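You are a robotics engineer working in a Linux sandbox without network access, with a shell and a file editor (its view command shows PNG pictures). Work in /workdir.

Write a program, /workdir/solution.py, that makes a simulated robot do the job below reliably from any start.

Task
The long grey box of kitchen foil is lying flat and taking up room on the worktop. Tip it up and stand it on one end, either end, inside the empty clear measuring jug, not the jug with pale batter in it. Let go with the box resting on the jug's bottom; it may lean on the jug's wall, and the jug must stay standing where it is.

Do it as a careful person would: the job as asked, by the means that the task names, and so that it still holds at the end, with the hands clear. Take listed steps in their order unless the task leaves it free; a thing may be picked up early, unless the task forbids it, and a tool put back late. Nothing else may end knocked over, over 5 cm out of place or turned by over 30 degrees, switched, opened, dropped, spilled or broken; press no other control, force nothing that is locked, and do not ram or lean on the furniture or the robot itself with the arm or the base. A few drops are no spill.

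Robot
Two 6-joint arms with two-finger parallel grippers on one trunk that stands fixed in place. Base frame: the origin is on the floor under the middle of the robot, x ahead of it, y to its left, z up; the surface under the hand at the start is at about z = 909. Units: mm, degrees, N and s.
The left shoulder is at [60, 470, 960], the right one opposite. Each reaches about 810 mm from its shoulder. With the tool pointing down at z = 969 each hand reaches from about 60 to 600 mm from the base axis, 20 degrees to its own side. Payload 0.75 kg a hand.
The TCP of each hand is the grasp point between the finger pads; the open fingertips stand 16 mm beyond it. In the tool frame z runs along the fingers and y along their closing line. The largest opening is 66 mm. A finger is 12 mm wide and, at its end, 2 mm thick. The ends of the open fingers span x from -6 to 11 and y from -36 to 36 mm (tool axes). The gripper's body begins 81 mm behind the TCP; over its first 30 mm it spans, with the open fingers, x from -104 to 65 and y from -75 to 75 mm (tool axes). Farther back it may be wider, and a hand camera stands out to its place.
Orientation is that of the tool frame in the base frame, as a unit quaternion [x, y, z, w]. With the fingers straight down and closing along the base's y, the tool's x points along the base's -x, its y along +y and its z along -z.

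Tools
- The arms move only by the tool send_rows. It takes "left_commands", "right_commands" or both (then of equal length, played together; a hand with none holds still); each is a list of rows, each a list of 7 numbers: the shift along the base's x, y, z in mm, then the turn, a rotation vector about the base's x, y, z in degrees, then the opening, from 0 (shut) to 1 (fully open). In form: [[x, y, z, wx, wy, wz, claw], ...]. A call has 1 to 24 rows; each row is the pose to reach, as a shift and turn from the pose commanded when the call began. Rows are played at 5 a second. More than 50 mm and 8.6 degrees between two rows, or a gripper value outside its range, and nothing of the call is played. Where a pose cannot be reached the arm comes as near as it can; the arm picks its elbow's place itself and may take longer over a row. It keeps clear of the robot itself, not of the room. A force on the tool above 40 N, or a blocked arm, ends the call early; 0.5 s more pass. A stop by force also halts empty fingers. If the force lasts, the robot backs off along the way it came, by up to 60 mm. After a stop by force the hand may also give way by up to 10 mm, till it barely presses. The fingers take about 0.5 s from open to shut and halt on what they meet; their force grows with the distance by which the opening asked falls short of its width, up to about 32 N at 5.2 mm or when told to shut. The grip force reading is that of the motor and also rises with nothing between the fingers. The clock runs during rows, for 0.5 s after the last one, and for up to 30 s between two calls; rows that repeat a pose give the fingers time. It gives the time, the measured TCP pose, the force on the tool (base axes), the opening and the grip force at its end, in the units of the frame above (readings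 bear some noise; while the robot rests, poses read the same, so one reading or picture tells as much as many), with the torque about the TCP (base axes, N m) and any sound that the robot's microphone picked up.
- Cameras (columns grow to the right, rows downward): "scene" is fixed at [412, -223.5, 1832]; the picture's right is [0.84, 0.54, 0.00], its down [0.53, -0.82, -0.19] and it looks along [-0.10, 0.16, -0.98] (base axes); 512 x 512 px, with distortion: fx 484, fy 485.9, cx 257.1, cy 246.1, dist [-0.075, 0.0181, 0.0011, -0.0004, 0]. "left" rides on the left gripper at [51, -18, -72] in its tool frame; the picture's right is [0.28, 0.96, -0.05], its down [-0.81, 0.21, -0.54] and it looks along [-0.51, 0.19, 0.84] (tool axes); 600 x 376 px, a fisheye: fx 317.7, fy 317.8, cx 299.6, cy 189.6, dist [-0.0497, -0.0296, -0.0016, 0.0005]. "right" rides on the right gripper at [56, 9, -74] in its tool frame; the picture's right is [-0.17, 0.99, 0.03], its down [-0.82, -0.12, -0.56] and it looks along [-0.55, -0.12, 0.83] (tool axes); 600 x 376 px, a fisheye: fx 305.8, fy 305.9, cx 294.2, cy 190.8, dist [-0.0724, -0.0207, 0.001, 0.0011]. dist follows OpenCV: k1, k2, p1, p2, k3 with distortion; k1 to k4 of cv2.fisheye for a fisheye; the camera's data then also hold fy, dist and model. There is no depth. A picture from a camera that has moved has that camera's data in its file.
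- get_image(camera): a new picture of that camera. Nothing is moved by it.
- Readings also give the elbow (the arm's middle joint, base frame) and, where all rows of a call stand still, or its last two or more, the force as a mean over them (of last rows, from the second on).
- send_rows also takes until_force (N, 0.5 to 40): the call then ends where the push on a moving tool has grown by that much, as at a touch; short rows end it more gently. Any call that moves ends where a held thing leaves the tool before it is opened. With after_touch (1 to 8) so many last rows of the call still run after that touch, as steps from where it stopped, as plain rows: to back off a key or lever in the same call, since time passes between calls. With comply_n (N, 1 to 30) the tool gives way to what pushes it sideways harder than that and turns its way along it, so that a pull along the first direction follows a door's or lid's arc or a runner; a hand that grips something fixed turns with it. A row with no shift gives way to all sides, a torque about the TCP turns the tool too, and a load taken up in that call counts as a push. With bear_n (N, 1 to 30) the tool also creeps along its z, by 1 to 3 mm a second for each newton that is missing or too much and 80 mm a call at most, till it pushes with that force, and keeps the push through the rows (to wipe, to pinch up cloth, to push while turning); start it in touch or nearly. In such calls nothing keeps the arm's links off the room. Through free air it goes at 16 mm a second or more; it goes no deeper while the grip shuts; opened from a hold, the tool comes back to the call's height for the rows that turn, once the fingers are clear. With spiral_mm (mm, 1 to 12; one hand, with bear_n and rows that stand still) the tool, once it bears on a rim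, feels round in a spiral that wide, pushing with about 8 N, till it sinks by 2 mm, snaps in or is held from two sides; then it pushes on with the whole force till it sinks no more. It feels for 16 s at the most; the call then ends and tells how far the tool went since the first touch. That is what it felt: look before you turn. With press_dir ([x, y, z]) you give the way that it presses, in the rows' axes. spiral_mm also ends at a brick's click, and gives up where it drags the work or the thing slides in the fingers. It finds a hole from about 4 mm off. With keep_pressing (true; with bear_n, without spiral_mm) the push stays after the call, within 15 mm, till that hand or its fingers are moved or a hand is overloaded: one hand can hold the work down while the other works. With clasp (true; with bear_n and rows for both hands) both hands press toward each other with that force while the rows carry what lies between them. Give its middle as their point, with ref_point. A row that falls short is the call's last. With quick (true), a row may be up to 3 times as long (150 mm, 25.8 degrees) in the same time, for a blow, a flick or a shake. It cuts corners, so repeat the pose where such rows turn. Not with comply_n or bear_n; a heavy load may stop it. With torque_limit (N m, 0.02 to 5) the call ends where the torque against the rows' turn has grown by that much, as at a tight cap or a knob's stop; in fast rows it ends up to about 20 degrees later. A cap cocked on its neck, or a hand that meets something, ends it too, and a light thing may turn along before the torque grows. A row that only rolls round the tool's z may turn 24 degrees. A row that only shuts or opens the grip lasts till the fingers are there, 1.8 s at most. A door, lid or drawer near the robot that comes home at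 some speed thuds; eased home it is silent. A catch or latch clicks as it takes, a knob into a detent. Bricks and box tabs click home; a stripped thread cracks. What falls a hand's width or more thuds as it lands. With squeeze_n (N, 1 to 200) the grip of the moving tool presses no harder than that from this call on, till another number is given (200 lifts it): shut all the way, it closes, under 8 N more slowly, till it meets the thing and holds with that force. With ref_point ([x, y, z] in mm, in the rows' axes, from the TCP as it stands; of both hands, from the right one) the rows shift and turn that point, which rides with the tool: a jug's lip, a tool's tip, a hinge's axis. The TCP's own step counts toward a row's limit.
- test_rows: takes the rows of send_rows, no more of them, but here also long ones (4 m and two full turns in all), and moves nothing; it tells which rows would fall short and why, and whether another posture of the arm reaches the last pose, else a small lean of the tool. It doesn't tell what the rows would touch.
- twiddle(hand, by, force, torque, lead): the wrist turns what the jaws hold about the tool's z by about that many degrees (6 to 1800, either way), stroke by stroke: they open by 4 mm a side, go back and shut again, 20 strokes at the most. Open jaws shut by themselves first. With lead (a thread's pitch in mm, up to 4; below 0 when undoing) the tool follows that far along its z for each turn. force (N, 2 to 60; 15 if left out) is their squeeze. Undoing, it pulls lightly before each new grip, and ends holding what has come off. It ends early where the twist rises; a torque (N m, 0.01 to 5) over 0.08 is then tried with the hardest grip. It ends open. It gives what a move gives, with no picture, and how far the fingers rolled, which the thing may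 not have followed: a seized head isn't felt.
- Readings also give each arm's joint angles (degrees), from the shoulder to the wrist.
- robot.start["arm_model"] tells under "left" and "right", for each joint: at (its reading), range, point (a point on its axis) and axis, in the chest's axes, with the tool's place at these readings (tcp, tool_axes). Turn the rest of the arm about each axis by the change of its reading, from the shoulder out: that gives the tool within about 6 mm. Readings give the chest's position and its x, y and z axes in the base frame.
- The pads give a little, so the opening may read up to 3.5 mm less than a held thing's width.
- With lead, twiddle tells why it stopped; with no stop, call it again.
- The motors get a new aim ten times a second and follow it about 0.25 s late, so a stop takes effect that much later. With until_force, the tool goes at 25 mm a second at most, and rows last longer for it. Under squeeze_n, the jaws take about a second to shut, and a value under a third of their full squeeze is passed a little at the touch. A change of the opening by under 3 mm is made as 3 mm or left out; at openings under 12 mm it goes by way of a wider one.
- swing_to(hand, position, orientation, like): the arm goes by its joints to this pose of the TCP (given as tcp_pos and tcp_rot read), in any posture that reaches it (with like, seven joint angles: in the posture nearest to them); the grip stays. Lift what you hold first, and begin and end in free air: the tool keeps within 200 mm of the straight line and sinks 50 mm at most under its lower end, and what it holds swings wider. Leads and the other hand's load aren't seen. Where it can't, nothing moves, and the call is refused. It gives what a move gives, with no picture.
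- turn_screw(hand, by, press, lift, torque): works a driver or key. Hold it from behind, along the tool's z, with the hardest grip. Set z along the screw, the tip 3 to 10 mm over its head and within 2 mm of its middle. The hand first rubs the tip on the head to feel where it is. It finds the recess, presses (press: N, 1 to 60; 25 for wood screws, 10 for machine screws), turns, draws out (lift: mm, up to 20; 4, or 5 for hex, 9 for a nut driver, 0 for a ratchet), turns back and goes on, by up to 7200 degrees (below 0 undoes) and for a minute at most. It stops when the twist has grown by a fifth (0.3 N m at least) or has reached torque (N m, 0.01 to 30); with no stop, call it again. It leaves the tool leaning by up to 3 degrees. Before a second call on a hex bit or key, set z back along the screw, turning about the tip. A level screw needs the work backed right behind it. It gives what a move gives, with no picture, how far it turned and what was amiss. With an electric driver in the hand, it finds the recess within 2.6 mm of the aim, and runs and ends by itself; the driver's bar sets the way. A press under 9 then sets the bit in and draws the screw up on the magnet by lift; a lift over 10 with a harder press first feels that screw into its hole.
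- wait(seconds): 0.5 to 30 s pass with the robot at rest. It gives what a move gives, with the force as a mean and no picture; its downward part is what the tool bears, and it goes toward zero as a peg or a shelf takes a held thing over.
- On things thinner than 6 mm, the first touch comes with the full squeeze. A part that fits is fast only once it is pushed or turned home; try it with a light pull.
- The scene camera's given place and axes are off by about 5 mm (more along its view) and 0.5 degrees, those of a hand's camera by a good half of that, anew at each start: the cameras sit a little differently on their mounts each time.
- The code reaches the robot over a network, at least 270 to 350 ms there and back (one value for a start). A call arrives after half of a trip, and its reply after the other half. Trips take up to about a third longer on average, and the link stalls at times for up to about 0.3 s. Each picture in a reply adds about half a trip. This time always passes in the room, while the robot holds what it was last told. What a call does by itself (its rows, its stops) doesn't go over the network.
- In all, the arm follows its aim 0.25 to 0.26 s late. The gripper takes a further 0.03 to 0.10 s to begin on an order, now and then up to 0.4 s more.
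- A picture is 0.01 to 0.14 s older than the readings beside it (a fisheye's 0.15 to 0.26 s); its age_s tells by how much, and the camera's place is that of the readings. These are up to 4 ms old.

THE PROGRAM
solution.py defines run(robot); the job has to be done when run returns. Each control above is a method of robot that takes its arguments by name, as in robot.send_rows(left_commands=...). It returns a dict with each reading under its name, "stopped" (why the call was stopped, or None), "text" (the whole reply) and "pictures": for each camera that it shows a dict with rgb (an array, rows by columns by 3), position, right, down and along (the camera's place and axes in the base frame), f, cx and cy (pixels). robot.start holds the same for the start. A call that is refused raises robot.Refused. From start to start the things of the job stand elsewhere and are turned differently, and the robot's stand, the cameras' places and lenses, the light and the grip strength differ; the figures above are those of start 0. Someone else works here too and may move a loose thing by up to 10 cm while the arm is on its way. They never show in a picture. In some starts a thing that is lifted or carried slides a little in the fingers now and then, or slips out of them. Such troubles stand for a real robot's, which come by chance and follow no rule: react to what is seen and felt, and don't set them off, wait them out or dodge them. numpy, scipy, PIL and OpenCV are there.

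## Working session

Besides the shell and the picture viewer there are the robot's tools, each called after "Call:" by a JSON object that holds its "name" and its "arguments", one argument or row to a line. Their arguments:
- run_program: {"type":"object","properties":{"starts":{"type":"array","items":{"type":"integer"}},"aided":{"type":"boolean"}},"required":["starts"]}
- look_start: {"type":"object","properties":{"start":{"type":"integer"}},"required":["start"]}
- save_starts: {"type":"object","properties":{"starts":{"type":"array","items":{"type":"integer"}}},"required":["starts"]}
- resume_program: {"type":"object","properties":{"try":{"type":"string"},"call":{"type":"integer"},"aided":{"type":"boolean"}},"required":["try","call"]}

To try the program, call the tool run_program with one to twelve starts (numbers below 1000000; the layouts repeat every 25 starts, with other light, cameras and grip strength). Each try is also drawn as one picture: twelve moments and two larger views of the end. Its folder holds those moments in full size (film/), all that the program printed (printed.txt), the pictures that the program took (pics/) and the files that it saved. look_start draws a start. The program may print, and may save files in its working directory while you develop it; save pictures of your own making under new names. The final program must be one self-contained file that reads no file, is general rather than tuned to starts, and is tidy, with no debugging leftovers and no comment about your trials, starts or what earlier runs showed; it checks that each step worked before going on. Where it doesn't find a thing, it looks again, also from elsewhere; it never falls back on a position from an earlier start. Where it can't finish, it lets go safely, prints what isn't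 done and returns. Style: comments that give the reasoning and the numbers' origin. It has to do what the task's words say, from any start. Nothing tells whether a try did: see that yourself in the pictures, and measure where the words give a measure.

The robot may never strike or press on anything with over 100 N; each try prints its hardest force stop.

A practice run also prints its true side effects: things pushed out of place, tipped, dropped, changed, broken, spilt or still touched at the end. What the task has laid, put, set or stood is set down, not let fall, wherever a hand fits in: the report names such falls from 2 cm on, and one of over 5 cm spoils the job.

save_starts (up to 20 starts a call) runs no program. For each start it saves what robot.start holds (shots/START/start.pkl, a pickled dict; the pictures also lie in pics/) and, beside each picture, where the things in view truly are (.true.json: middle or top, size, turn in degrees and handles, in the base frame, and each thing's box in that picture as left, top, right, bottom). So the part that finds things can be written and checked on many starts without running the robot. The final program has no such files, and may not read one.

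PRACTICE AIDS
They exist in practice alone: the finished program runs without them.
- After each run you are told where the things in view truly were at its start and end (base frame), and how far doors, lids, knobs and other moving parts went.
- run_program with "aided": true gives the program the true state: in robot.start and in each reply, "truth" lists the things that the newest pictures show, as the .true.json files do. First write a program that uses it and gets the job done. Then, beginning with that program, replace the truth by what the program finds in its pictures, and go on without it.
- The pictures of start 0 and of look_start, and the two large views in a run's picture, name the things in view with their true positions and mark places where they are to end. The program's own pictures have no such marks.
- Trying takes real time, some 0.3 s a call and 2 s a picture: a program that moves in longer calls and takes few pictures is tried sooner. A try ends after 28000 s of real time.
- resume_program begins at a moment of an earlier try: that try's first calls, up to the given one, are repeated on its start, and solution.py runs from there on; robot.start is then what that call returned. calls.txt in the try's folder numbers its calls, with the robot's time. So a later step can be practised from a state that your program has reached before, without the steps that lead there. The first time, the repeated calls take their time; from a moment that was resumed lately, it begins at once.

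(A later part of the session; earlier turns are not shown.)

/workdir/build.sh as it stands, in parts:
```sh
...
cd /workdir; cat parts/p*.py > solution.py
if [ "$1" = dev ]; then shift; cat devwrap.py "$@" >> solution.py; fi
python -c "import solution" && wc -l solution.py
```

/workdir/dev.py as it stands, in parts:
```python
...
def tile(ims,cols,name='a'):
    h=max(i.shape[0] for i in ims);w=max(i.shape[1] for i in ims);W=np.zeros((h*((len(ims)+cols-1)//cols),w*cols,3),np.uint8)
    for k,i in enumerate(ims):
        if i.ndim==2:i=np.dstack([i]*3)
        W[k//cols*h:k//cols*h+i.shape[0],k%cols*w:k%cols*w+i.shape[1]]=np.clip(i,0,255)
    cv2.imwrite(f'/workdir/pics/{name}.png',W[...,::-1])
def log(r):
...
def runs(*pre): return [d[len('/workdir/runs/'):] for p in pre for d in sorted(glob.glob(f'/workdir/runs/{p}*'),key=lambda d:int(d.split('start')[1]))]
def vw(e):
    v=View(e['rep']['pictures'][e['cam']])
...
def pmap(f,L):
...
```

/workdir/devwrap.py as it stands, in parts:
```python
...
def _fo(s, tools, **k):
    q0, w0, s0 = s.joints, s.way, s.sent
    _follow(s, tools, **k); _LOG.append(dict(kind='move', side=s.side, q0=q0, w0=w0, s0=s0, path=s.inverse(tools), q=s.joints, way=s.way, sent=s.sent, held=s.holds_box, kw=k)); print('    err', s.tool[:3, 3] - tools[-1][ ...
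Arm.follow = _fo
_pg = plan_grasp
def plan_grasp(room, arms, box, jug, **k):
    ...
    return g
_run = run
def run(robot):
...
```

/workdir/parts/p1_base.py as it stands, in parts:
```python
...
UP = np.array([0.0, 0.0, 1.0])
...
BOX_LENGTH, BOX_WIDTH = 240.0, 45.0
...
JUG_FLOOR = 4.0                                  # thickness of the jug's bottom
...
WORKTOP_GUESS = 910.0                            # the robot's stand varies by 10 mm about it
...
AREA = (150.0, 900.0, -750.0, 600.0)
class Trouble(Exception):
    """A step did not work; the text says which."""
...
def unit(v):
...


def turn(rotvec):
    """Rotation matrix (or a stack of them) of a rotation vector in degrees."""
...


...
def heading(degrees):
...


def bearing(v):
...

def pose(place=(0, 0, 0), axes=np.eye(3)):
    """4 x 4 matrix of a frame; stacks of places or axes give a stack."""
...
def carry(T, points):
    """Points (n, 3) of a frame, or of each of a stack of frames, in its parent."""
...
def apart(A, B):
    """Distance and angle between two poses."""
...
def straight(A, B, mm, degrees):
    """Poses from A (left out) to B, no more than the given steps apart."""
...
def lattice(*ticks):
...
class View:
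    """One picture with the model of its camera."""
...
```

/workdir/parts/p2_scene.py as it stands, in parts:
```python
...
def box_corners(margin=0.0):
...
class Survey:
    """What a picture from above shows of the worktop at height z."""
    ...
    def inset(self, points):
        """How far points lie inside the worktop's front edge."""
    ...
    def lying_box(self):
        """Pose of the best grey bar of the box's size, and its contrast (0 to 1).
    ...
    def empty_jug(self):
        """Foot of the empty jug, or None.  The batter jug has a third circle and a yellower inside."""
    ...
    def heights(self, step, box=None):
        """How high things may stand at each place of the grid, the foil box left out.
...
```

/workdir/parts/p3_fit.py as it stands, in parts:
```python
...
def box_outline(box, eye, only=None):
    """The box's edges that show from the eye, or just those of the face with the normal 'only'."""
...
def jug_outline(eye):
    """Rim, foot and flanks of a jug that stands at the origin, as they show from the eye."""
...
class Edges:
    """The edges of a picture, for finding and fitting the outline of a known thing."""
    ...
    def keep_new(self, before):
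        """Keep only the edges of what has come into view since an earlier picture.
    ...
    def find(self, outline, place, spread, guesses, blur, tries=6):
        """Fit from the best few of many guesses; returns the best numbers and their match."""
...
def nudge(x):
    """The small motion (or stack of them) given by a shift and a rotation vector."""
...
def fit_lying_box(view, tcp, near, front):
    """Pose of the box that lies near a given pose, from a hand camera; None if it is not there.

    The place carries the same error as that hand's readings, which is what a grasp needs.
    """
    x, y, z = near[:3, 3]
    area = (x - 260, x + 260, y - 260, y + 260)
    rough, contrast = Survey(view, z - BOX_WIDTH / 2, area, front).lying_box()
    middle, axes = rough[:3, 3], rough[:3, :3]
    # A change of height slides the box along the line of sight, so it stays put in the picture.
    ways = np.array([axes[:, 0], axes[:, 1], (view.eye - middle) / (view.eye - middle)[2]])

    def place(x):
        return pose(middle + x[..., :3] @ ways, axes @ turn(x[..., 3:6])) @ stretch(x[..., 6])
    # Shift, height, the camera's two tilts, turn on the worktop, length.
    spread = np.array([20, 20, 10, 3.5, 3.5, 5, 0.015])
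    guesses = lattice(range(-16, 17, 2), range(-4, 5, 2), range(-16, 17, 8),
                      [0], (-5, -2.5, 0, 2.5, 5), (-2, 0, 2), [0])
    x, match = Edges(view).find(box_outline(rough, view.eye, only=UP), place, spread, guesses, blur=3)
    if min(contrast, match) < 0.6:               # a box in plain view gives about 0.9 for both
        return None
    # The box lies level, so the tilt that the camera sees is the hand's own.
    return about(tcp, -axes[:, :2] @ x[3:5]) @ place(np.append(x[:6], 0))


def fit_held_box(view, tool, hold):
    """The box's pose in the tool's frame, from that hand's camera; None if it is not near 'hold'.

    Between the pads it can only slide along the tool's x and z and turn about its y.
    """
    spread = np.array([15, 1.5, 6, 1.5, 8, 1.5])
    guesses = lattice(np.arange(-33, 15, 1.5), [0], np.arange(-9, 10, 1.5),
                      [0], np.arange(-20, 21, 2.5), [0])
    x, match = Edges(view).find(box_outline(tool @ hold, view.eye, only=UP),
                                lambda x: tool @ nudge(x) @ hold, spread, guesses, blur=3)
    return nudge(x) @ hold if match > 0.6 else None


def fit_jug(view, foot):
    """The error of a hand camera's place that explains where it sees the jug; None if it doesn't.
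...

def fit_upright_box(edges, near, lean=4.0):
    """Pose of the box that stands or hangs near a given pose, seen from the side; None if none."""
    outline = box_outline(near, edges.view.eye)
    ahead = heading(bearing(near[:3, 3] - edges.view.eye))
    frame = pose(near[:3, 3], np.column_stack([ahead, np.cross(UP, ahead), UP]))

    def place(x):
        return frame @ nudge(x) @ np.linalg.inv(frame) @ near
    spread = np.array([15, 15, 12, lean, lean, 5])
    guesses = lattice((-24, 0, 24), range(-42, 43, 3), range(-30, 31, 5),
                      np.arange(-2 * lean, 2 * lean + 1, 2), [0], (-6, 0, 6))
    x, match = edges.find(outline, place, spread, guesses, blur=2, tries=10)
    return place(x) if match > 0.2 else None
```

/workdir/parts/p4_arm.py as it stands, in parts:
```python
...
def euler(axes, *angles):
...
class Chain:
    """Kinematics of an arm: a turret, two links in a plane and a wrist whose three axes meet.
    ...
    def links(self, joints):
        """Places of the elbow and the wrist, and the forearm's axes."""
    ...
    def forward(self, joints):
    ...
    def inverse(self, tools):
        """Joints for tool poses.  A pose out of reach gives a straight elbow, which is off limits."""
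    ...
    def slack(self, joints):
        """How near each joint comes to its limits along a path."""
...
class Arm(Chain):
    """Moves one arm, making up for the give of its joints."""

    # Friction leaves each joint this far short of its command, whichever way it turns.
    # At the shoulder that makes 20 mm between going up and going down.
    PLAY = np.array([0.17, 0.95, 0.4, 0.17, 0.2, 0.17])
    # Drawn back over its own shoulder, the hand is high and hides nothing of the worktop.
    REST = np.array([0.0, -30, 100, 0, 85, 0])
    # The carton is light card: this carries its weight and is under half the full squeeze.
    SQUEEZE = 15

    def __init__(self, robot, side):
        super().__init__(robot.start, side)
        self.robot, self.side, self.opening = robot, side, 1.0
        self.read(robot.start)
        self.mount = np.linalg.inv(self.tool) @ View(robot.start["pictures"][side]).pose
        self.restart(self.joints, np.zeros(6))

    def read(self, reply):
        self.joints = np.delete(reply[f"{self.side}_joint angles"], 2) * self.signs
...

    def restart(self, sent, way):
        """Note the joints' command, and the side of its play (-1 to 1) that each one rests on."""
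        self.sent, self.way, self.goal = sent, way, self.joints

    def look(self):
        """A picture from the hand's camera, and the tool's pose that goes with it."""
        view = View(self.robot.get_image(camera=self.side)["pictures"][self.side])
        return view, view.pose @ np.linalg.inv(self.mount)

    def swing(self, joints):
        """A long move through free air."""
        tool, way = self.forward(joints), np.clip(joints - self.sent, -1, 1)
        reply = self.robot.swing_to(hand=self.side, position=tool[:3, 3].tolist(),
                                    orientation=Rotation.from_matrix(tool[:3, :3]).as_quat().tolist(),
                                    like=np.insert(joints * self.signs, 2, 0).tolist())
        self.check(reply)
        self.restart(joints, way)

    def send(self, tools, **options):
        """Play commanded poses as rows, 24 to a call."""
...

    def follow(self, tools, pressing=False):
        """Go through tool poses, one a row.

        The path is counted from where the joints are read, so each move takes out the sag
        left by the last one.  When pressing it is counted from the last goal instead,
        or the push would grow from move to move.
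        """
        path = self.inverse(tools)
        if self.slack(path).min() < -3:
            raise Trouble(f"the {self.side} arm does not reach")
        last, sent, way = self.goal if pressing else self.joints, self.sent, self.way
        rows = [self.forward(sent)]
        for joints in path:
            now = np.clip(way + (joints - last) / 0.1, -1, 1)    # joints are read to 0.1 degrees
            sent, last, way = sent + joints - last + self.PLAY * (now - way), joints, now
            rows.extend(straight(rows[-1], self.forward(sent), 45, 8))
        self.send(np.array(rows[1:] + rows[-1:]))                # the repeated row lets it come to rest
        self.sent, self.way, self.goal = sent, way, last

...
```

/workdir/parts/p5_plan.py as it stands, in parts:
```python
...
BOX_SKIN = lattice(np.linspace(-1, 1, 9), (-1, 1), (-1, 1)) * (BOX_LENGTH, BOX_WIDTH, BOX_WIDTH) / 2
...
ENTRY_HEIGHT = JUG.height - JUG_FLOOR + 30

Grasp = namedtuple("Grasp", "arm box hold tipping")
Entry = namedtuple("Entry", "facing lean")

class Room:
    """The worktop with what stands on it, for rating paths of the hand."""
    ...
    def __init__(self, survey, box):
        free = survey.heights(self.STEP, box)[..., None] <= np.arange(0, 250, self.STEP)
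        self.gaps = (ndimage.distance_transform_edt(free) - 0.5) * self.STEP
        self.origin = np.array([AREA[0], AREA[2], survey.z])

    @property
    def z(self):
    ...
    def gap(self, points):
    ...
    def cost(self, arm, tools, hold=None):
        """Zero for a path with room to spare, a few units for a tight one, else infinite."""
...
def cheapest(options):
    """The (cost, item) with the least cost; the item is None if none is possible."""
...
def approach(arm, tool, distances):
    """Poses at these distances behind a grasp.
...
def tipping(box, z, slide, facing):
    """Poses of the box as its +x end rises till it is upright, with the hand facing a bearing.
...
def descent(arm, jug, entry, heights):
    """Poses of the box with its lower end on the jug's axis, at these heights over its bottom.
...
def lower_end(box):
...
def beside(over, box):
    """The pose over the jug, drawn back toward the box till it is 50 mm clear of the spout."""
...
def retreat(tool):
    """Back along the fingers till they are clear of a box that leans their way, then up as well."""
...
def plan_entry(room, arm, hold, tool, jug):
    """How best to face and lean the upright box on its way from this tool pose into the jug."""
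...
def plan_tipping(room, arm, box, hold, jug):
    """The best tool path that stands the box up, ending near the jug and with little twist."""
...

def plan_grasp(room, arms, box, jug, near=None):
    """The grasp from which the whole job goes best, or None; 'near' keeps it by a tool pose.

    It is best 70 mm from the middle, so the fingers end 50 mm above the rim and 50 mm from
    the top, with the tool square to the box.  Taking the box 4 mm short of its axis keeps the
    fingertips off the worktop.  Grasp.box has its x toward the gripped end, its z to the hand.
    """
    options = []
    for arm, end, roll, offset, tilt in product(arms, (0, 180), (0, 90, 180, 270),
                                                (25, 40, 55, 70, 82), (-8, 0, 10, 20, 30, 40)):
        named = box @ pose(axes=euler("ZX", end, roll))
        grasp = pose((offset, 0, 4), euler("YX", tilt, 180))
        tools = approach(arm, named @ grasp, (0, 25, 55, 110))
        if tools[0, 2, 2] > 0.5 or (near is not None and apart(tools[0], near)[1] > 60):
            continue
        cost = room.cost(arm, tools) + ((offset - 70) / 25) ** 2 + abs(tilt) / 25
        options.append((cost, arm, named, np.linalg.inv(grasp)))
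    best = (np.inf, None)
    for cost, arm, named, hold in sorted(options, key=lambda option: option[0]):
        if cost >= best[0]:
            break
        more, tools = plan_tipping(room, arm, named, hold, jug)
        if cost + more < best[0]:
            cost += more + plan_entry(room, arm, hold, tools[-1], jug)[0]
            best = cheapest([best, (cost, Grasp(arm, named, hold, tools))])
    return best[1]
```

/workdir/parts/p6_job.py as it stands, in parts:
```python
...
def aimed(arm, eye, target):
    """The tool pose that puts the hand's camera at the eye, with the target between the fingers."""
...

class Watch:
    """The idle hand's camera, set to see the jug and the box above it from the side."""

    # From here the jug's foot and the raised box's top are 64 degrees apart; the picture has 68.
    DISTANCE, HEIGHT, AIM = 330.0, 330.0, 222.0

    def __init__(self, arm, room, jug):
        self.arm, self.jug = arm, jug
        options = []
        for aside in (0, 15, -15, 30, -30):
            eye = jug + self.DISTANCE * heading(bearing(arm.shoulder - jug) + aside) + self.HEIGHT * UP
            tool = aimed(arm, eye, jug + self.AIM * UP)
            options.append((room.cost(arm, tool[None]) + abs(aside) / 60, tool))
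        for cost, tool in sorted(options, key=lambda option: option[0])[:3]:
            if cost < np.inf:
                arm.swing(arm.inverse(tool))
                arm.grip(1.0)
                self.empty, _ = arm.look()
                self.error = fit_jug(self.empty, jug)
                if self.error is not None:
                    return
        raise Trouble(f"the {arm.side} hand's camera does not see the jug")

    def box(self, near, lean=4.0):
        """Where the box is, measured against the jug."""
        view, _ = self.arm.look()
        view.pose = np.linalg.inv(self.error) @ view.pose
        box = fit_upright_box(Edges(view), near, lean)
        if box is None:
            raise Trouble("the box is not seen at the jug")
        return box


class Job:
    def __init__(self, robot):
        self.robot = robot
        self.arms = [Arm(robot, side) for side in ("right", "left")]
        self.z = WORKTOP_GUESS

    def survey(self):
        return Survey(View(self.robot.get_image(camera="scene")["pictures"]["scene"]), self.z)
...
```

```bash
cd /workdir && cat > t11.py <<'EOF'
from dev import *
D=[]
for r in runs(*sys.argv[1:]):
    L=log(r);C=Chain(L[0]['rep'],'right')
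    for e in L:
        if e['kind']=='move' and e['side']=='right':
            T=C.forward(e['q']);G=C.forward(e['path'][-1]);el,wr,_=C.links(e['q'])
            contact=e['held'] and T[2,3]-G[2,3]>5.5 and T[2,3]<1135
            if not contact:D.append((*(e['q']-e['sent']),*e['way'],e['held'],np.hypot(*(el-C.shoulder)[:2]),np.hypot(*(wr-C.shoulder)[:2]),np.hypot(*(T[:3,3]-C.shoulder)[:2]),*(T[:3,3]-G[:3,3]),len(e['path']),*e['w0']))
D=np.array(D);np.set_printoptions(precision=2)
for j in range(6):
  for h in (0,1):
    for w in (1,-1):
        m=(D[:,6+j]==w)&(D[:,12]==h);A=np.c_[np.ones(m.sum()),(D[m,14]-450)/100];c=np.linalg.lstsq(A,D[m,j],rcond=None)[0]
        print('j',j+1,'held',h,'way',w,m.sum(),c,'sd %.2f'%(D[m,j]-A@c).std(),end=' | ')
    print()
for h in (0,1):
  for a,b in ((1,1),(1,-1),(-1,1),(-1,-1)):
    m=(D[:,12]==h)&(D[:,21]==a)&(D[:,7]==b)&(D[:,19]!=18);print(h,a,b,m.sum(),D[m,16:19].mean(0),D[m,16:19].std(0))
m=D[:,19]==18;print(D[m,16:19].T)
EOF
python t11.py 008 2>/dev/null
```

```text
j 1 held 0 way 1 39 [-0.17 -0.16] sd 0.15 | j 1 held 0 way -1 24 [ 0.1  -0.06] sd 0.11 | 
j 1 held 1 way 1 35 [-0.12 -0.01] sd 0.08 | j 1 held 1 way -1 35 [ 0.18 -0.09] sd 0.10 | 
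j 2 held 0 way 1 59 [0.19 0.26] sd 0.14 | j 2 held 0 way -1 25 [2.36 0.46] sd 0.19 | 
j 2 held 1 way 1 46 [0.3  0.28] sd 0.23 | j 2 held 1 way -1 25 [2.88 0.62] sd 0.35 | 
j 3 held 0 way 1 53 [ 0.05 -0.04] sd 0.27 | j 3 held 0 way -1 21 [ 0.68 -0.1 ] sd 0.55 | 
j 3 held 1 way 1 39 [ 0.09 -0.15] sd 0.45 | j 3 held 1 way -1 30 [1.21 0.08] sd 0.45 | 
j 4 held 0 way 1 32 [-0.1   0.01] sd 0.16 | j 4 held 0 way -1 16 [0.05 0.15] sd 0.14 | 
j 4 held 1 way 1 33 [-0.06  0.25] sd 0.47 | j 4 held 1 way -1 40 [0.59 0.05] sd 0.44 | 
j 5 held 0 way 1 35 [-0.13 -0.04] sd 0.30 | j 5 held 0 way -1 37 [ 0.12 -0.07] sd 0.25 | 
j 5 held 1 way 1 32 [-0.26  0.06] sd 0.18 | j 5 held 1 way -1 37 [0.24 0.03] sd 0.26 | 
j 6 held 0 way 1 26 [-0.18 -0.14] sd 0.21 | j 6 held 0 way -1 44 [0.13 0.02] sd 0.26 | 
j 6 held 1 way 1 31 [-0.4   0.18] sd 0.69 | j 6 held 1 way -1 44 [ 0.22 -0.1 ] sd 0.45 | 
0 1 1 56 [ 0.17  0.27 -0.12] [0.94 1.07 1.29]
0 1 -1 19 [-0.81  0.21 -1.35] [2.24 1.36 2.77]
0 -1 1 2 [-0.07  0.67  4.05] [0.62 0.72 0.89]
0 -1 -1 4 [-0.79  0.69 -0.25] [1.55 0.53 2.03]
1 1 1 28 [0.2  0.21 0.24] [0.78 0.79 1.99]
1 1 -1 5 [ 1.35  2.26 -5.61] [1.35 1.43 3.77]
1 -1 1 13 [-0.33 -1.41  0.83] [1.45 1.77 3.58]
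1 -1 -1 10 [-0.95 -0.43  1.87] [1.45 0.96 1.81]
[[ -0.02  -0.56  -2.16   1.63  -0.99  -1.77   0.4   -2.96   1.35  -0.14   0.41   0.51]
 [ -0.    -0.54   0.51  -1.55   1.6   -0.59   0.6    1.86   3.97   0.61   1.42   4.16]
 [ -3.05  -1.84  -1.2   -8.87  -3.38  -4.86  -5.07  -3.86 -13.59  -4.31  -6.05  -8.36]]
```

```bash
cd /workdir && cat > t12.py <<'EOF'
from dev import *
def one(r):
    L=log(r);d=L[0]['rep'];e=next(e for e in L if e['kind']=='pic' and e['cam']=='scene')
    S=Survey(vw(e),910.);j=S.empty_jug();B,c=S.lying_box();room=Room(S,B);arms=[Chain(d,k) for k in ('right','left')]
    rng=np.random.default_rng(int(r.split('start')[1]));o=[];bad=[]
    H=S.heights(room.STEP,B);im=np.dstack([255-H*1.3]*3).astype(np.uint8);im=cv2.resize(im,None,fx=2,fy=2,interpolation=cv2.INTER_NEAREST)
    while len(o)<N:
        M=pose(heading(rng.uniform(0,360))*rng.uniform(50,100))@B
        if room.gap(carry(M,BOX_SKIN))<=0 or S.inset(carry(M,BOX_SKIN)).min()<0:continue
        g=plan_grasp(room,arms,M,j)
        if g is None:
            o.append('none');P=(carry(M,box_corners()[[0,2,6,4]])[:,:2]-room.origin[:2])/3+1
            cv2.polylines(im,[P[:,::-1].round().astype(np.int32)],True,(255,0,0));continue
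        G=np.linalg.inv(g.hold);c2,e=plan_entry(room,g.arm,g.hold,g.tipping[-1],j)
        o.append('%s%.1f'%('RL'[arms.index(g.arm)].strip('R'),max(room.cost(g.arm,approach(g.arm,g.box@G,(0,25,55,110))),room.cost(g.arm,g.tipping),c2)))
    print(r,*o,flush=True);return im[10:230,40:380],o.count('none')
N=int(sys.argv[1]);R=pmap(one,runs(*sys.argv[2:]));tile([r[0] for r in R],4);print(sum(r[1] for r in R)/N/len(R))
EOF
OMP_NUM_THREADS=1 python t12.py 25 007_start5 008
```

```text
008_start0 0.5 none 2.8 0.5 0.5 0.5 1.9 0.5 0.5 none 0.5 0.5 0.9 0.5 2.8 0.5 0.5 0.5 0.5 0.5 0.5 0.5 2.2 0.5 0.5
007_start5 2.0 1.9 2.9 1.9 1.9 1.9 1.9 1.9 1.9 1.9 1.9 1.9 1.9 2.0 1.9 1.9 1.9 2.9 1.9 1.9 2.0 1.9 1.9 1.9 1.9
008_start1 0.4 0.4 0.4 0.4 0.4 0.4 0.5 0.4 0.4 0.4 0.4 0.4 0.4 0.4 0.4 0.4 0.4 0.4 1.0 0.4 0.4 0.4 2.9 0.7 2.7
008_start2 0.6 0.6 0.6 0.6 0.5 0.6 0.5 0.5 4.7 0.6 0.5 3.4 0.5 0.6 0.6 0.6 0.6 0.6 0.6 1.5 3.4 0.6 0.6 0.6 0.6
008_start3 4.0 3.3 0.4 0.4 0.4 0.4 0.4 0.4 0.4 0.6 0.4 0.4 0.4 0.4 0.4 0.4 0.4 0.4 0.4 0.4 0.4 0.4 0.4 0.4 0.4
008_start4 4.1 4.1 1.3 1.3 1.9 1.9 1.3 none 1.4 1.5 1.3 1.3 1.3 1.3 1.3 4.1 1.3 1.3 1.3 1.5 1.3 1.3 1.3 1.9 1.3
008_start6 0.8 0.8 2.4 1.2 1.0 4.8 2.6 2.1 1.2 0.9 1.0 1.3 0.8 0.8 0.8 1.7 1.7 0.8 4.3 2.1 1.0 4.6 1.0 1.2 0.9
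008_start7 0.8 0.8 0.9 0.8 0.9 0.9 0.8 0.8 0.8 0.7 0.8 0.8 0.8 0.9 0.9 0.9 0.7 0.8 0.7 0.8 0.9 1.5 0.8 0.8 0.8
008_start8 1.3 1.2 1.3 3.8 none 3.3 5.1 1.3 1.3 1.3 1.5 1.5 none 1.3 1.3 1.5 1.3 1.3 1.3 none 1.3 3.8 1.3 1.3 1.5
008_start9 2.1 2.0 2.3 none none 2.0 none none 2.0 2.0 2.0 none none 2.6 3.4 2.0 2.0 2.1 3.1 2.1 2.0 2.1 none 2.0 2.0
008_start10 4.2 1.9 1.2 1.1 1.2 1.9 1.2 1.6 1.2 1.2 1.2 1.2 1.2 1.9 1.2 1.2 1.6 1.2 1.2 1.2 1.2 1.2 1.6 1.2 1.2
008_start11 0.8 0.8 0.8 0.8 0.8 0.8 1.0 0.8 0.8 0.8 0.8 0.8 0.8 0.8 0.8 0.8 0.8 0.8 0.8 0.7 0.8 0.8 0.7 0.8 0.8
008_start12 1.4 1.4 1.4 1.4 3.7 none 1.5 1.4 1.4 1.4 1.6 none 1.4 1.4 1.6 none 1.4 4.0 1.4 1.4 3.6 1.4 3.6 1.6 2.5
0.04923076923076923
```

View /workdir/pics/a.png

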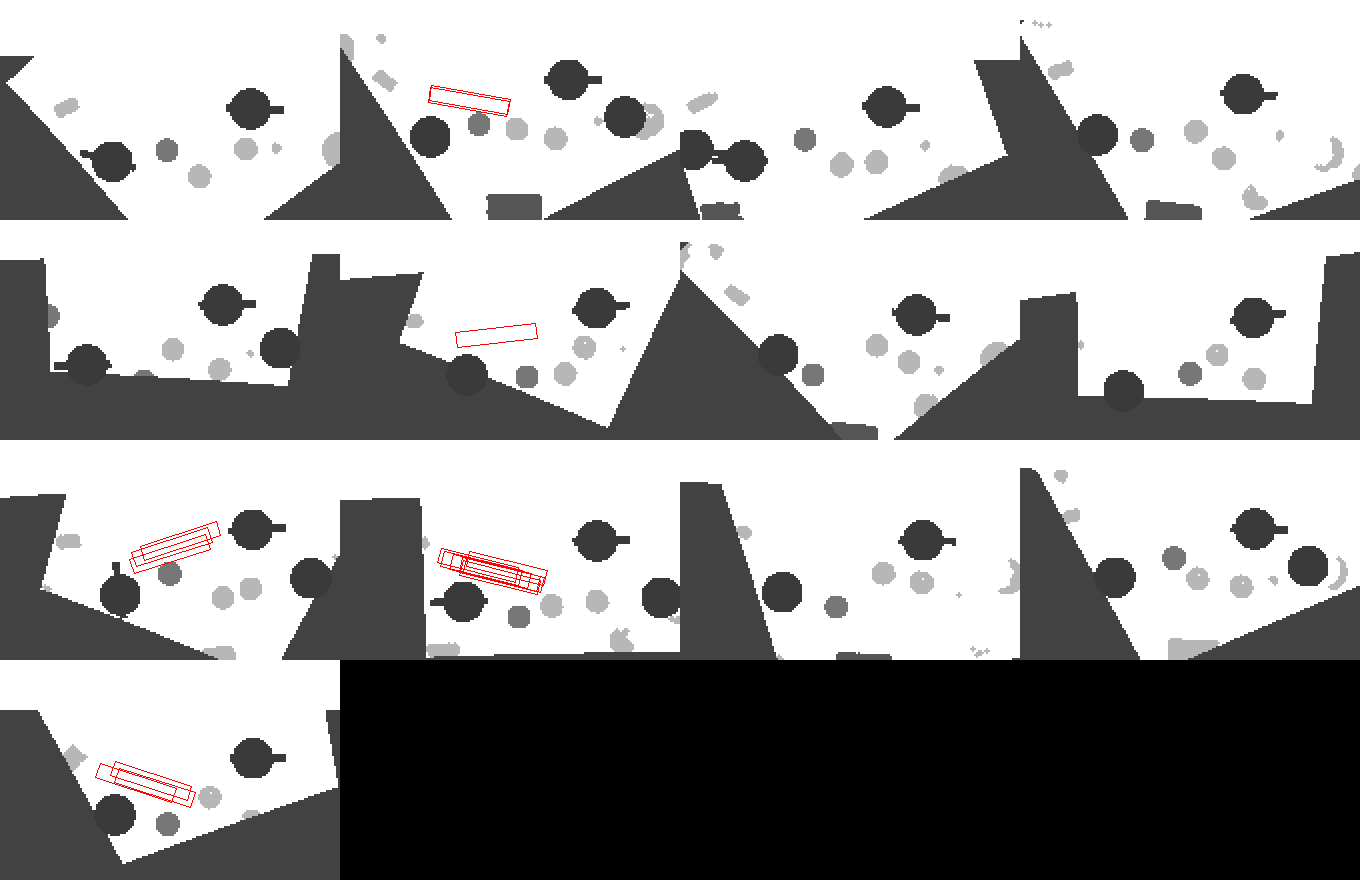

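```bash
cd /workdir && python - <<'EOF'
p=open('parts/p3_fit.py').read()
p=p.replace('''    x, match = Edges(view).find(box_outline(rough, view.eye, only=UP), place, spread, guesses, blur=3)
    if min(contrast, match) < 0.6:               # a box in plain view gives about 0.9 for both
        return None
''','''    edges, outline = Edges(view), box_outline(rough, view.eye, only=UP)
    x, match = edges.find(outline, place, spread, guesses, blur=3)
    # A box in plain view gives about 0.9 for each of these.  One that was pushed along
    # its length still fits by its long edges, but not by its ends.
    ends = edges.match(outline[:, np.abs(outline[0, :, 0]) > BOX_LENGTH / 2 - 0.1], place(x)[None])[0]
    if min(contrast, match) < 0.6 or ends < 0.25:
        return None
''')
p=p.replace("guesses = lattice(np.arange(-33, 15, 1.5), [0], np.arange(-9, 10, 1.5),\n                      [0], np.arange(-20, 21, 2.5), [0])","guesses = lattice(np.arange(-39, 10, 1.5), (-1.5, 0, 1.5), np.arange(-7.5, 8, 1.5),\n                      [0], np.arange(-20, 21, 2.5), [0])")
p=p.replace("lambda x: tool @ nudge(x) @ hold, spread, guesses, blur=3)","lambda x: tool @ nudge(x) @ hold, spread, guesses, blur=3, tries=10)")
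p=p[:p.index("def fit_upright_box")]+'''def fit_upright_box(edges, near, lean):
    """Pose of the box that stands or hangs near a given pose, seen from the side; None if none."""
    frame = pose(near[:3, 3], turn(UP * bearing(near[:3, 3] - edges.view.eye)))

    def place(x):
        return frame @ nudge(x) @ np.linalg.inv(frame) @ near
    spread = np.array([12, 12, 12, lean, lean, 4])
    guesses = lattice((-24, -8, 8, 24), range(-36, 37, 3), range(-32, 25, 4),
                      np.arange(-2 * lean, 2 * lean + 1, 2), [0], [0])
    x, match = edges.find(box_outline(near, edges.view.eye), place, spread, guesses, blur=2, tries=10)
    return place(x) if match > 0.27 else None
'''
open('parts/p3_fit.py','w').write(p)

p=open('parts/p4_arm.py').read()
p=p.replace("PLAY = np.array([0.17, 0.95, 0.4, 0.17, 0.2, 0.17])","PLAY = np.array([0.15, 1.05, 0.42, 0.17, 0.2, 0.2])")
p=p.replace('''        self.restart(self.joints, np.zeros(6))

    def read''','''        # The joints' last command, and the side of its play (-1 to 1) that each one rests on.
        self.sent, self.way = self.joints, np.zeros(6)
        self.trail = [self.tool]                 # the way it has gone since its last grip

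    def read''')
p=p[:p.index("    def restart")]+p[p.index("    def look(self)"):]
p=p.replace("        self.restart(joints, way)\n","        self.sent, self.way = joints, way\n")
p=p.replace("            self.restart(self.joints, np.zeros(6))\n","            self.sent, self.way = self.joints, np.zeros(6)\n")
p=p[:p.index("    def follow")]+'''    def follow(self, tools):
        """Go through tool poses, one a row.

        The path counts from where the joints are read, so each move takes out the last one's sag.
        """
        path = self.inverse(tools)
        if self.slack(path).min() < -3:
            raise Trouble(f"the {self.side} arm does not reach")
        last, sent, way = self.joints, self.sent, self.way
        rows = [self.forward(sent)]
        for joints in path:
            now = np.clip(way + (joints - last) / 0.1, -1, 1)    # joints are read to 0.1 degrees
            sent, last, way = sent + joints - last + self.PLAY * (now - way), joints, now
            rows.extend(straight(rows[-1], self.forward(sent), 45, 8))
        self.trail.extend(tools)
        self.send(np.array(rows[1:] + rows[-1:]))                # the repeated row lets it come to rest
        self.sent, self.way = sent, way

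    def move(self, tool, within=3.0):
        """Go straight to a pose, and correct the move up to twice."""
        for _ in range(3):
            self.follow(straight(self.tool, tool, 25, 6))
            if apart(self.tool, tool)[0] < within:
                break

    def meets(self, tools):
        """Follow a short path; tells if something held the tool back.

        The force reading is mostly friction, but the soft arm simply stops at a touch and
        presses with 0.5 N for each mm that it falls short.  Through free air it falls
        short by 5 mm at most.
        """
        way = unit(tools[-1, :3, 3] - self.tool[:3, 3])
        self.follow(tools)
        return (tools[-1, :3, 3] - self.tool[:3, 3]) @ way > 6.5

    def retrace(self):
        """Go back to the last grip the way it came."""
        trail = np.array(self.trail)
        here = np.linalg.norm(trail[:, :3, 3] - self.tool[:3, 3], axis=1).argmin()
        self.follow(trail[here::-1])

    def grip(self, opening):
        self.opening, self.trail = opening, [self.tool]
        self.send(self.forward(np.tile(self.sent, (3, 1))), squeeze_n=self.SQUEEZE)

    @property
    def holds_box(self):
        # The pads give by up to 3.5 mm, and the box's size varies by some percent.
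        return self.opening == 0 and abs(self.width - BOX_WIDTH + 1) < 5
'''
open('parts/p4_arm.py','w').write(p)

p=open('parts/p5_plan.py').read()
p=p.replace('''Grasp = namedtuple("Grasp", "arm box hold tipping")
''','''# 'hold' is the box's pose in the tool's frame, with its x toward the gripped end and its z
# toward the hand.  'path' starts at the grasp; it either tips the box up or just fetches it.
Plan = namedtuple("Plan", "arm hold path tips")
''')
p=p.replace('''        self.origin = np.array([AREA[0], AREA[2], survey.z])
''','''        self.origin = np.array([AREA[0], AREA[2], survey.z])
        self.inset = survey.inset
''')
p=p[:p.index("def plan_grasp")]+'''def grasps(room, arms, box, offsets, near):
    """The grasps that can be reached, as (cost, offset, arm, box, hold); 'near' keeps to a pose's like.

    Taking the box 4 mm short of its axis keeps the fingertips off the worktop.
    """
    for arm, end, roll, offset, tilt in product(arms, (0, 180), (0, 90, 180, 270),
                                                offsets, (-8, 0, 10, 20, 30, 42)):
        named = box @ pose(axes=euler("ZX", end, roll))
        grasp = pose((offset, 0, 4), euler("YX", tilt, 180))
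        if named[2, 2] < 0.5 or (near is not None and apart(named @ grasp, near)[1] > 60):
            continue
        cost = room.cost(arm, approach(arm, named @ grasp, (0, 25, *LOOKS[::-1]))) + abs(tilt) / 25
        if cost < np.inf:
            yield cost, offset, arm, named, np.linalg.inv(grasp)


def plan_lift(room, arms, box, jug, near=None):
    """The grasp and the tipping from which the whole job goes best.

    With the grip 70 mm from the middle, the fingers end 50 mm above the rim and 50 mm from the top.
    """
    options = [(cost + ((offset - 70) / 20) ** 2, *rest)
               for cost, offset, *rest in grasps(room, arms, box, (40, 55, 70, 80), near)]
    best = (np.inf, None)
    for cost, arm, named, hold in sorted(options, key=lambda option: option[0]):
        if cost >= best[0]:
            break
        more, path = plan_tipping(room, arm, named, hold, jug)
        if cost + more < best[0]:
            cost += more + plan_entry(room, arm, hold, path[-1], jug)[0]
            best = cheapest([best, (cost, Plan(arm, hold, path, True))])
    return best


def plan_fetch(room, arms, box, jug, near):
    """Any grasp that slides a hemmed-in box 70 mm over the worktop, to where it lifts better."""
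    options = []
    holds = sorted(grasps(room, arms, box, range(-100, 101, 20), near), key=lambda grasp: grasp[0])[:10]
    for way in heading(np.arange(0, 360, 45.0)):
        shifts = pose(np.linspace(0, 70, 8)[:, None] * way)
        swept = carry(shifts[2:] @ box, BOX_SKIN)
        if holds and room.gap(swept) > 0 and room.inset(swept).min() > 10:
            later = plan_lift(room, arms, shifts[-1] @ box, jug)[0]
            for cost, _, arm, named, hold in holds:
                path = shifts @ named @ np.linalg.inv(hold)
                options.append((cost + room.cost(arm, path) + later + 1, Plan(arm, hold, path, False)))
    return cheapest(options)


def plan_job(room, arms, box, jug, near=None):
    cost, plan = plan_lift(room, arms, box, jug, near)
    if cost > 5:                                 # as where the hand passes things by under 10 mm
        cost, plan = cheapest([(cost, plan), plan_fetch(room, arms, box, jug, near)])
    if plan is None:
        raise Trouble("no hand can take the box from where it is to the jug")
    return plan
'''
p=p.replace("\n# 'hold' is","LOOKS = (110, 55)                                # the hand looks from these distances before it grips\n\n# 'hold' is")
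open('parts/p5_plan.py','w').write(p)

p=open('parts/p6_job.py').read()
p=p[:p.index("class Watch")]+'''class Watch:
    """The idle hand's camera, set to see the jug and the box above it from the side."""

    # From here the jug's foot and the raised box's top are 64 degrees apart; the picture has 68.
    DISTANCE, HEIGHT, AIM = 330.0, 330.0, 222.0

    def __init__(self, arm, room, jug):
        self.arm, self.jug = arm, jug
        for aside in (0, -20, 15, -35):
            eye = jug + self.DISTANCE * heading(bearing(arm.shoulder - jug) + aside) + self.HEIGHT * UP
            tool = aimed(arm, eye, jug + self.AIM * UP)
            if room.cost(arm, tool[None]) < np.inf:
                arm.swing(arm.inverse(tool))
                arm.robot.wait(seconds=1.5)      # the pictures are compared, so it must be at rest
                self.empty, _ = arm.look()
                self.error = fit_jug(self.empty, jug)
                if self.error is not None:
                    return
        raise Trouble(f"the {arm.side} hand's camera does not see the jug")

    def box(self, near, lean=4.0):
        """Where the box is, measured against the jug; None if it is not seen."""
        view, _ = self.arm.look()
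        view.pose = np.linalg.inv(self.error) @ view.pose
        edges = Edges(view)
        still = edges.match(jug_outline(view.eye - self.jug), pose(self.jug)[None])[0]
        print("  still %.2f" % still)
        edges.keep_new(self.empty)
        return fit_upright_box(edges, near, lean)


class Job:
    """The steps of the job, and what is known between them."""

    def __init__(self, robot):
        self.robot = robot
        self.arms = [Arm(robot, side) for side in ("right", "left")]
        self.arm = None                          # the one that works

    def survey(self):
        return Survey(View(self.robot.get_image(camera="scene")["pictures"]["scene"]), WORKTOP_GUESS)

    def attempt(self):
        """One go at the job; tells if it is done."""
        for arm in self.arms:
            arm.swing(arm.REST)
        plan = self.pick()
        self.arm.follow(plan.path[1:])
        if not plan.tips:
            self.let_go()
            return False
        self.check_hold()
        self.insert()
        box = self.arm.tool @ self.slip @ self.hold
        self.let_go()
        self.watch.box(box, lean=8)
        return True

    def pick(self):
        survey = self.survey()
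        box, contrast = survey.lying_box()
        self.jug = survey.empty_jug()
        if contrast < 0.6 or self.jug is None:
            raise Trouble("not found")
        self.room, self.shift = Room(survey, box), np.zeros(3)
        plan = plan_job(self.room, self.arms, box, self.jug)
        self.arm = arm = plan.arm
        arm.swing(arm.inverse(approach(arm, plan.path[0], [190])[0]))
        for distance, doubt in zip(LOOKS, (40, 15)):
            arm.move(approach(arm, plan.path[0], [distance])[0], within=6)
            view, tool = arm.look()
            seen = fit_lying_box(view, tool[:3, 3], box, survey.front)
            if seen is None or apart(seen, box)[0] > doubt:
                raise Trouble("the box is no longer where it was")
            shift = seen[:3, 3] - box[:3, 3]
            box, self.jug, self.room.origin, self.shift = seen, self.jug + shift, self.room.origin + shift, self.shift + shift
            plan = plan_job(self.room, [arm], box, self.jug, near=plan.path[0])
        tools = approach(arm, plan.path[0], np.linspace(48, 0, 7))
        arm.move(tools[0])
        if arm.meets(tools[1:5]) or arm.meets(tools[5:]):
            raise Trouble("the fingers met something on their way down")
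        arm.grip(0.0)
        if not arm.holds_box:
            raise Trouble("the fingers did not close on the box")
        self.hold = plan.hold
        return plan

    def check_hold(self):
        if not self.arm.holds_box:
            raise Trouble("the box has slipped out of the fingers")
        hold = fit_held_box(*self.arm.look(), self.hold)
        if hold is not None:
            self.hold = hold
        if np.linalg.inv(self.hold)[0, 3] > BOX_LENGTH / 2 - 10:
            raise Trouble("the box has slid to the very end of the grip")

    def insert(self):
        arm = self.arm
        jug = self.survey().empty_jug()
        if jug is not None:
            self.jug = jug + self.shift
        self.watch = Watch(next(other for other in self.arms if other is not arm), self.room, self.jug)
        self.slip = np.eye(4)

        def replan():
            _, self.entry = plan_entry(self.room, arm, self.slip @ self.hold, arm.tool, self.jug)
            if self.entry is None:
                raise Trouble("no entry")

        def tools(*heights):
            return descent(arm, self.jug, self.entry, heights) @ np.linalg.inv(self.slip @ self.hold)

        def measure():
            box = self.watch.box(arm.tool @ self.hold)
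            if box is None:
                raise Trouble("box not seen")
            self.slip = np.linalg.inv(arm.tool) @ box @ np.linalg.inv(self.hold)
            return lower_end(box) - self.jug - UP * JUG_FLOOR
        replan()
        arm.move(beside(tools(ENTRY_HEIGHT)[0] @ self.hold, arm.tool @ self.hold) @ np.linalg.inv(self.hold), within=8)
        self.check_hold()
        arm.move(tools(ENTRY_HEIGHT)[0], within=8)
        measure()
        for _ in range(4):
            if self.room.cost(arm, tools(*np.linspace(ENTRY_HEIGHT - 15, -10, 10))) > 2:
                replan()
            arm.move(tools(ENTRY_HEIGHT - 15)[0], within=4)
            if np.linalg.norm(measure()[:2]) < 8:
                break
        else:
            raise Trouble("not centred")
        if arm.meets(tools(145, 135, 125, 118)) or arm.meets(tools(105, 92, 80)):
            raise Trouble("rim")
        self.watch.box(arm.tool @ self.slip @ self.hold)
        arm.follow(tools(*np.linspace(70, 20, 6)))
        if not (arm.meets(tools(*np.linspace(14, -10, 5))) or any(arm.meets(tools(-depth)) for depth in (20, 30, 40))):
            raise Trouble("no bottom")
        self.watch.box(arm.tool @ self.slip @ self.hold)

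    def let_go(self):
        arm, self.arm = self.arm, None
        arm.grip(1.0)
        for tools in (retreat(arm.tool), approach(arm, arm.tool, np.linspace(20, 160, 8))):
            if arm.slack(arm.inverse(tools)).min() > 0:
                arm.follow(tools)
                break
        arm.swing(arm.REST)

    def withdraw(self):
        if self.arm is not None:
            if self.arm.holds_box:
                self.arm.retrace()
            self.let_go()


def run(robot):
    job = Job(robot)
    for _ in range(5):
        try:
            if job.attempt():
                break
        except Trouble as trouble:
            print("TROUBLE", trouble)
            job.withdraw()
    for arm in job.arms:
        arm.swing(arm.REST)
'''
open('parts/p6_job.py','w').write(p)

p=open('devwrap.py').read()
p=p[:p.index("_pg = plan_grasp")]+'''_pg = plan_job
def plan_job(room, arms, box, jug, **k):
    t = _tm.time(); g = _pg(room, arms, box, jug, **k)
    G = np.linalg.inv(g.hold); c, e = plan_entry(room, g.arm, g.hold, g.path[-1], jug) if g.tips else (0, None)
    print('PLAN', g.arm.side, box[:3, 3], 'jug', jug, 't %.1f' % (_tm.time() - t), 'end %d s %.0f tilt %d' % (bearing((g.path[0] @ g.hold)[:3, 0]), G[0, 3], round(np.degrees(np.arcsin(-G[0, 2])))), 'costs %.1f %.1f %.1f' % (room.cost(g.arm, approach(g.arm, g.path[0], (0, 25, 55, 110))), room.cost(g.arm, g.path, g.hold), c), 'facing %.0f lean %d' % tuple(e[:2]) if e else 'FETCH')
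    return g
'''+p[p.index("_run = run"):]
p=p.replace("s.joints - s.goal, ","")
open('devwrap.py','w').write(p)
EOF
./build.sh dev
```

```text
1228 solution.py
```

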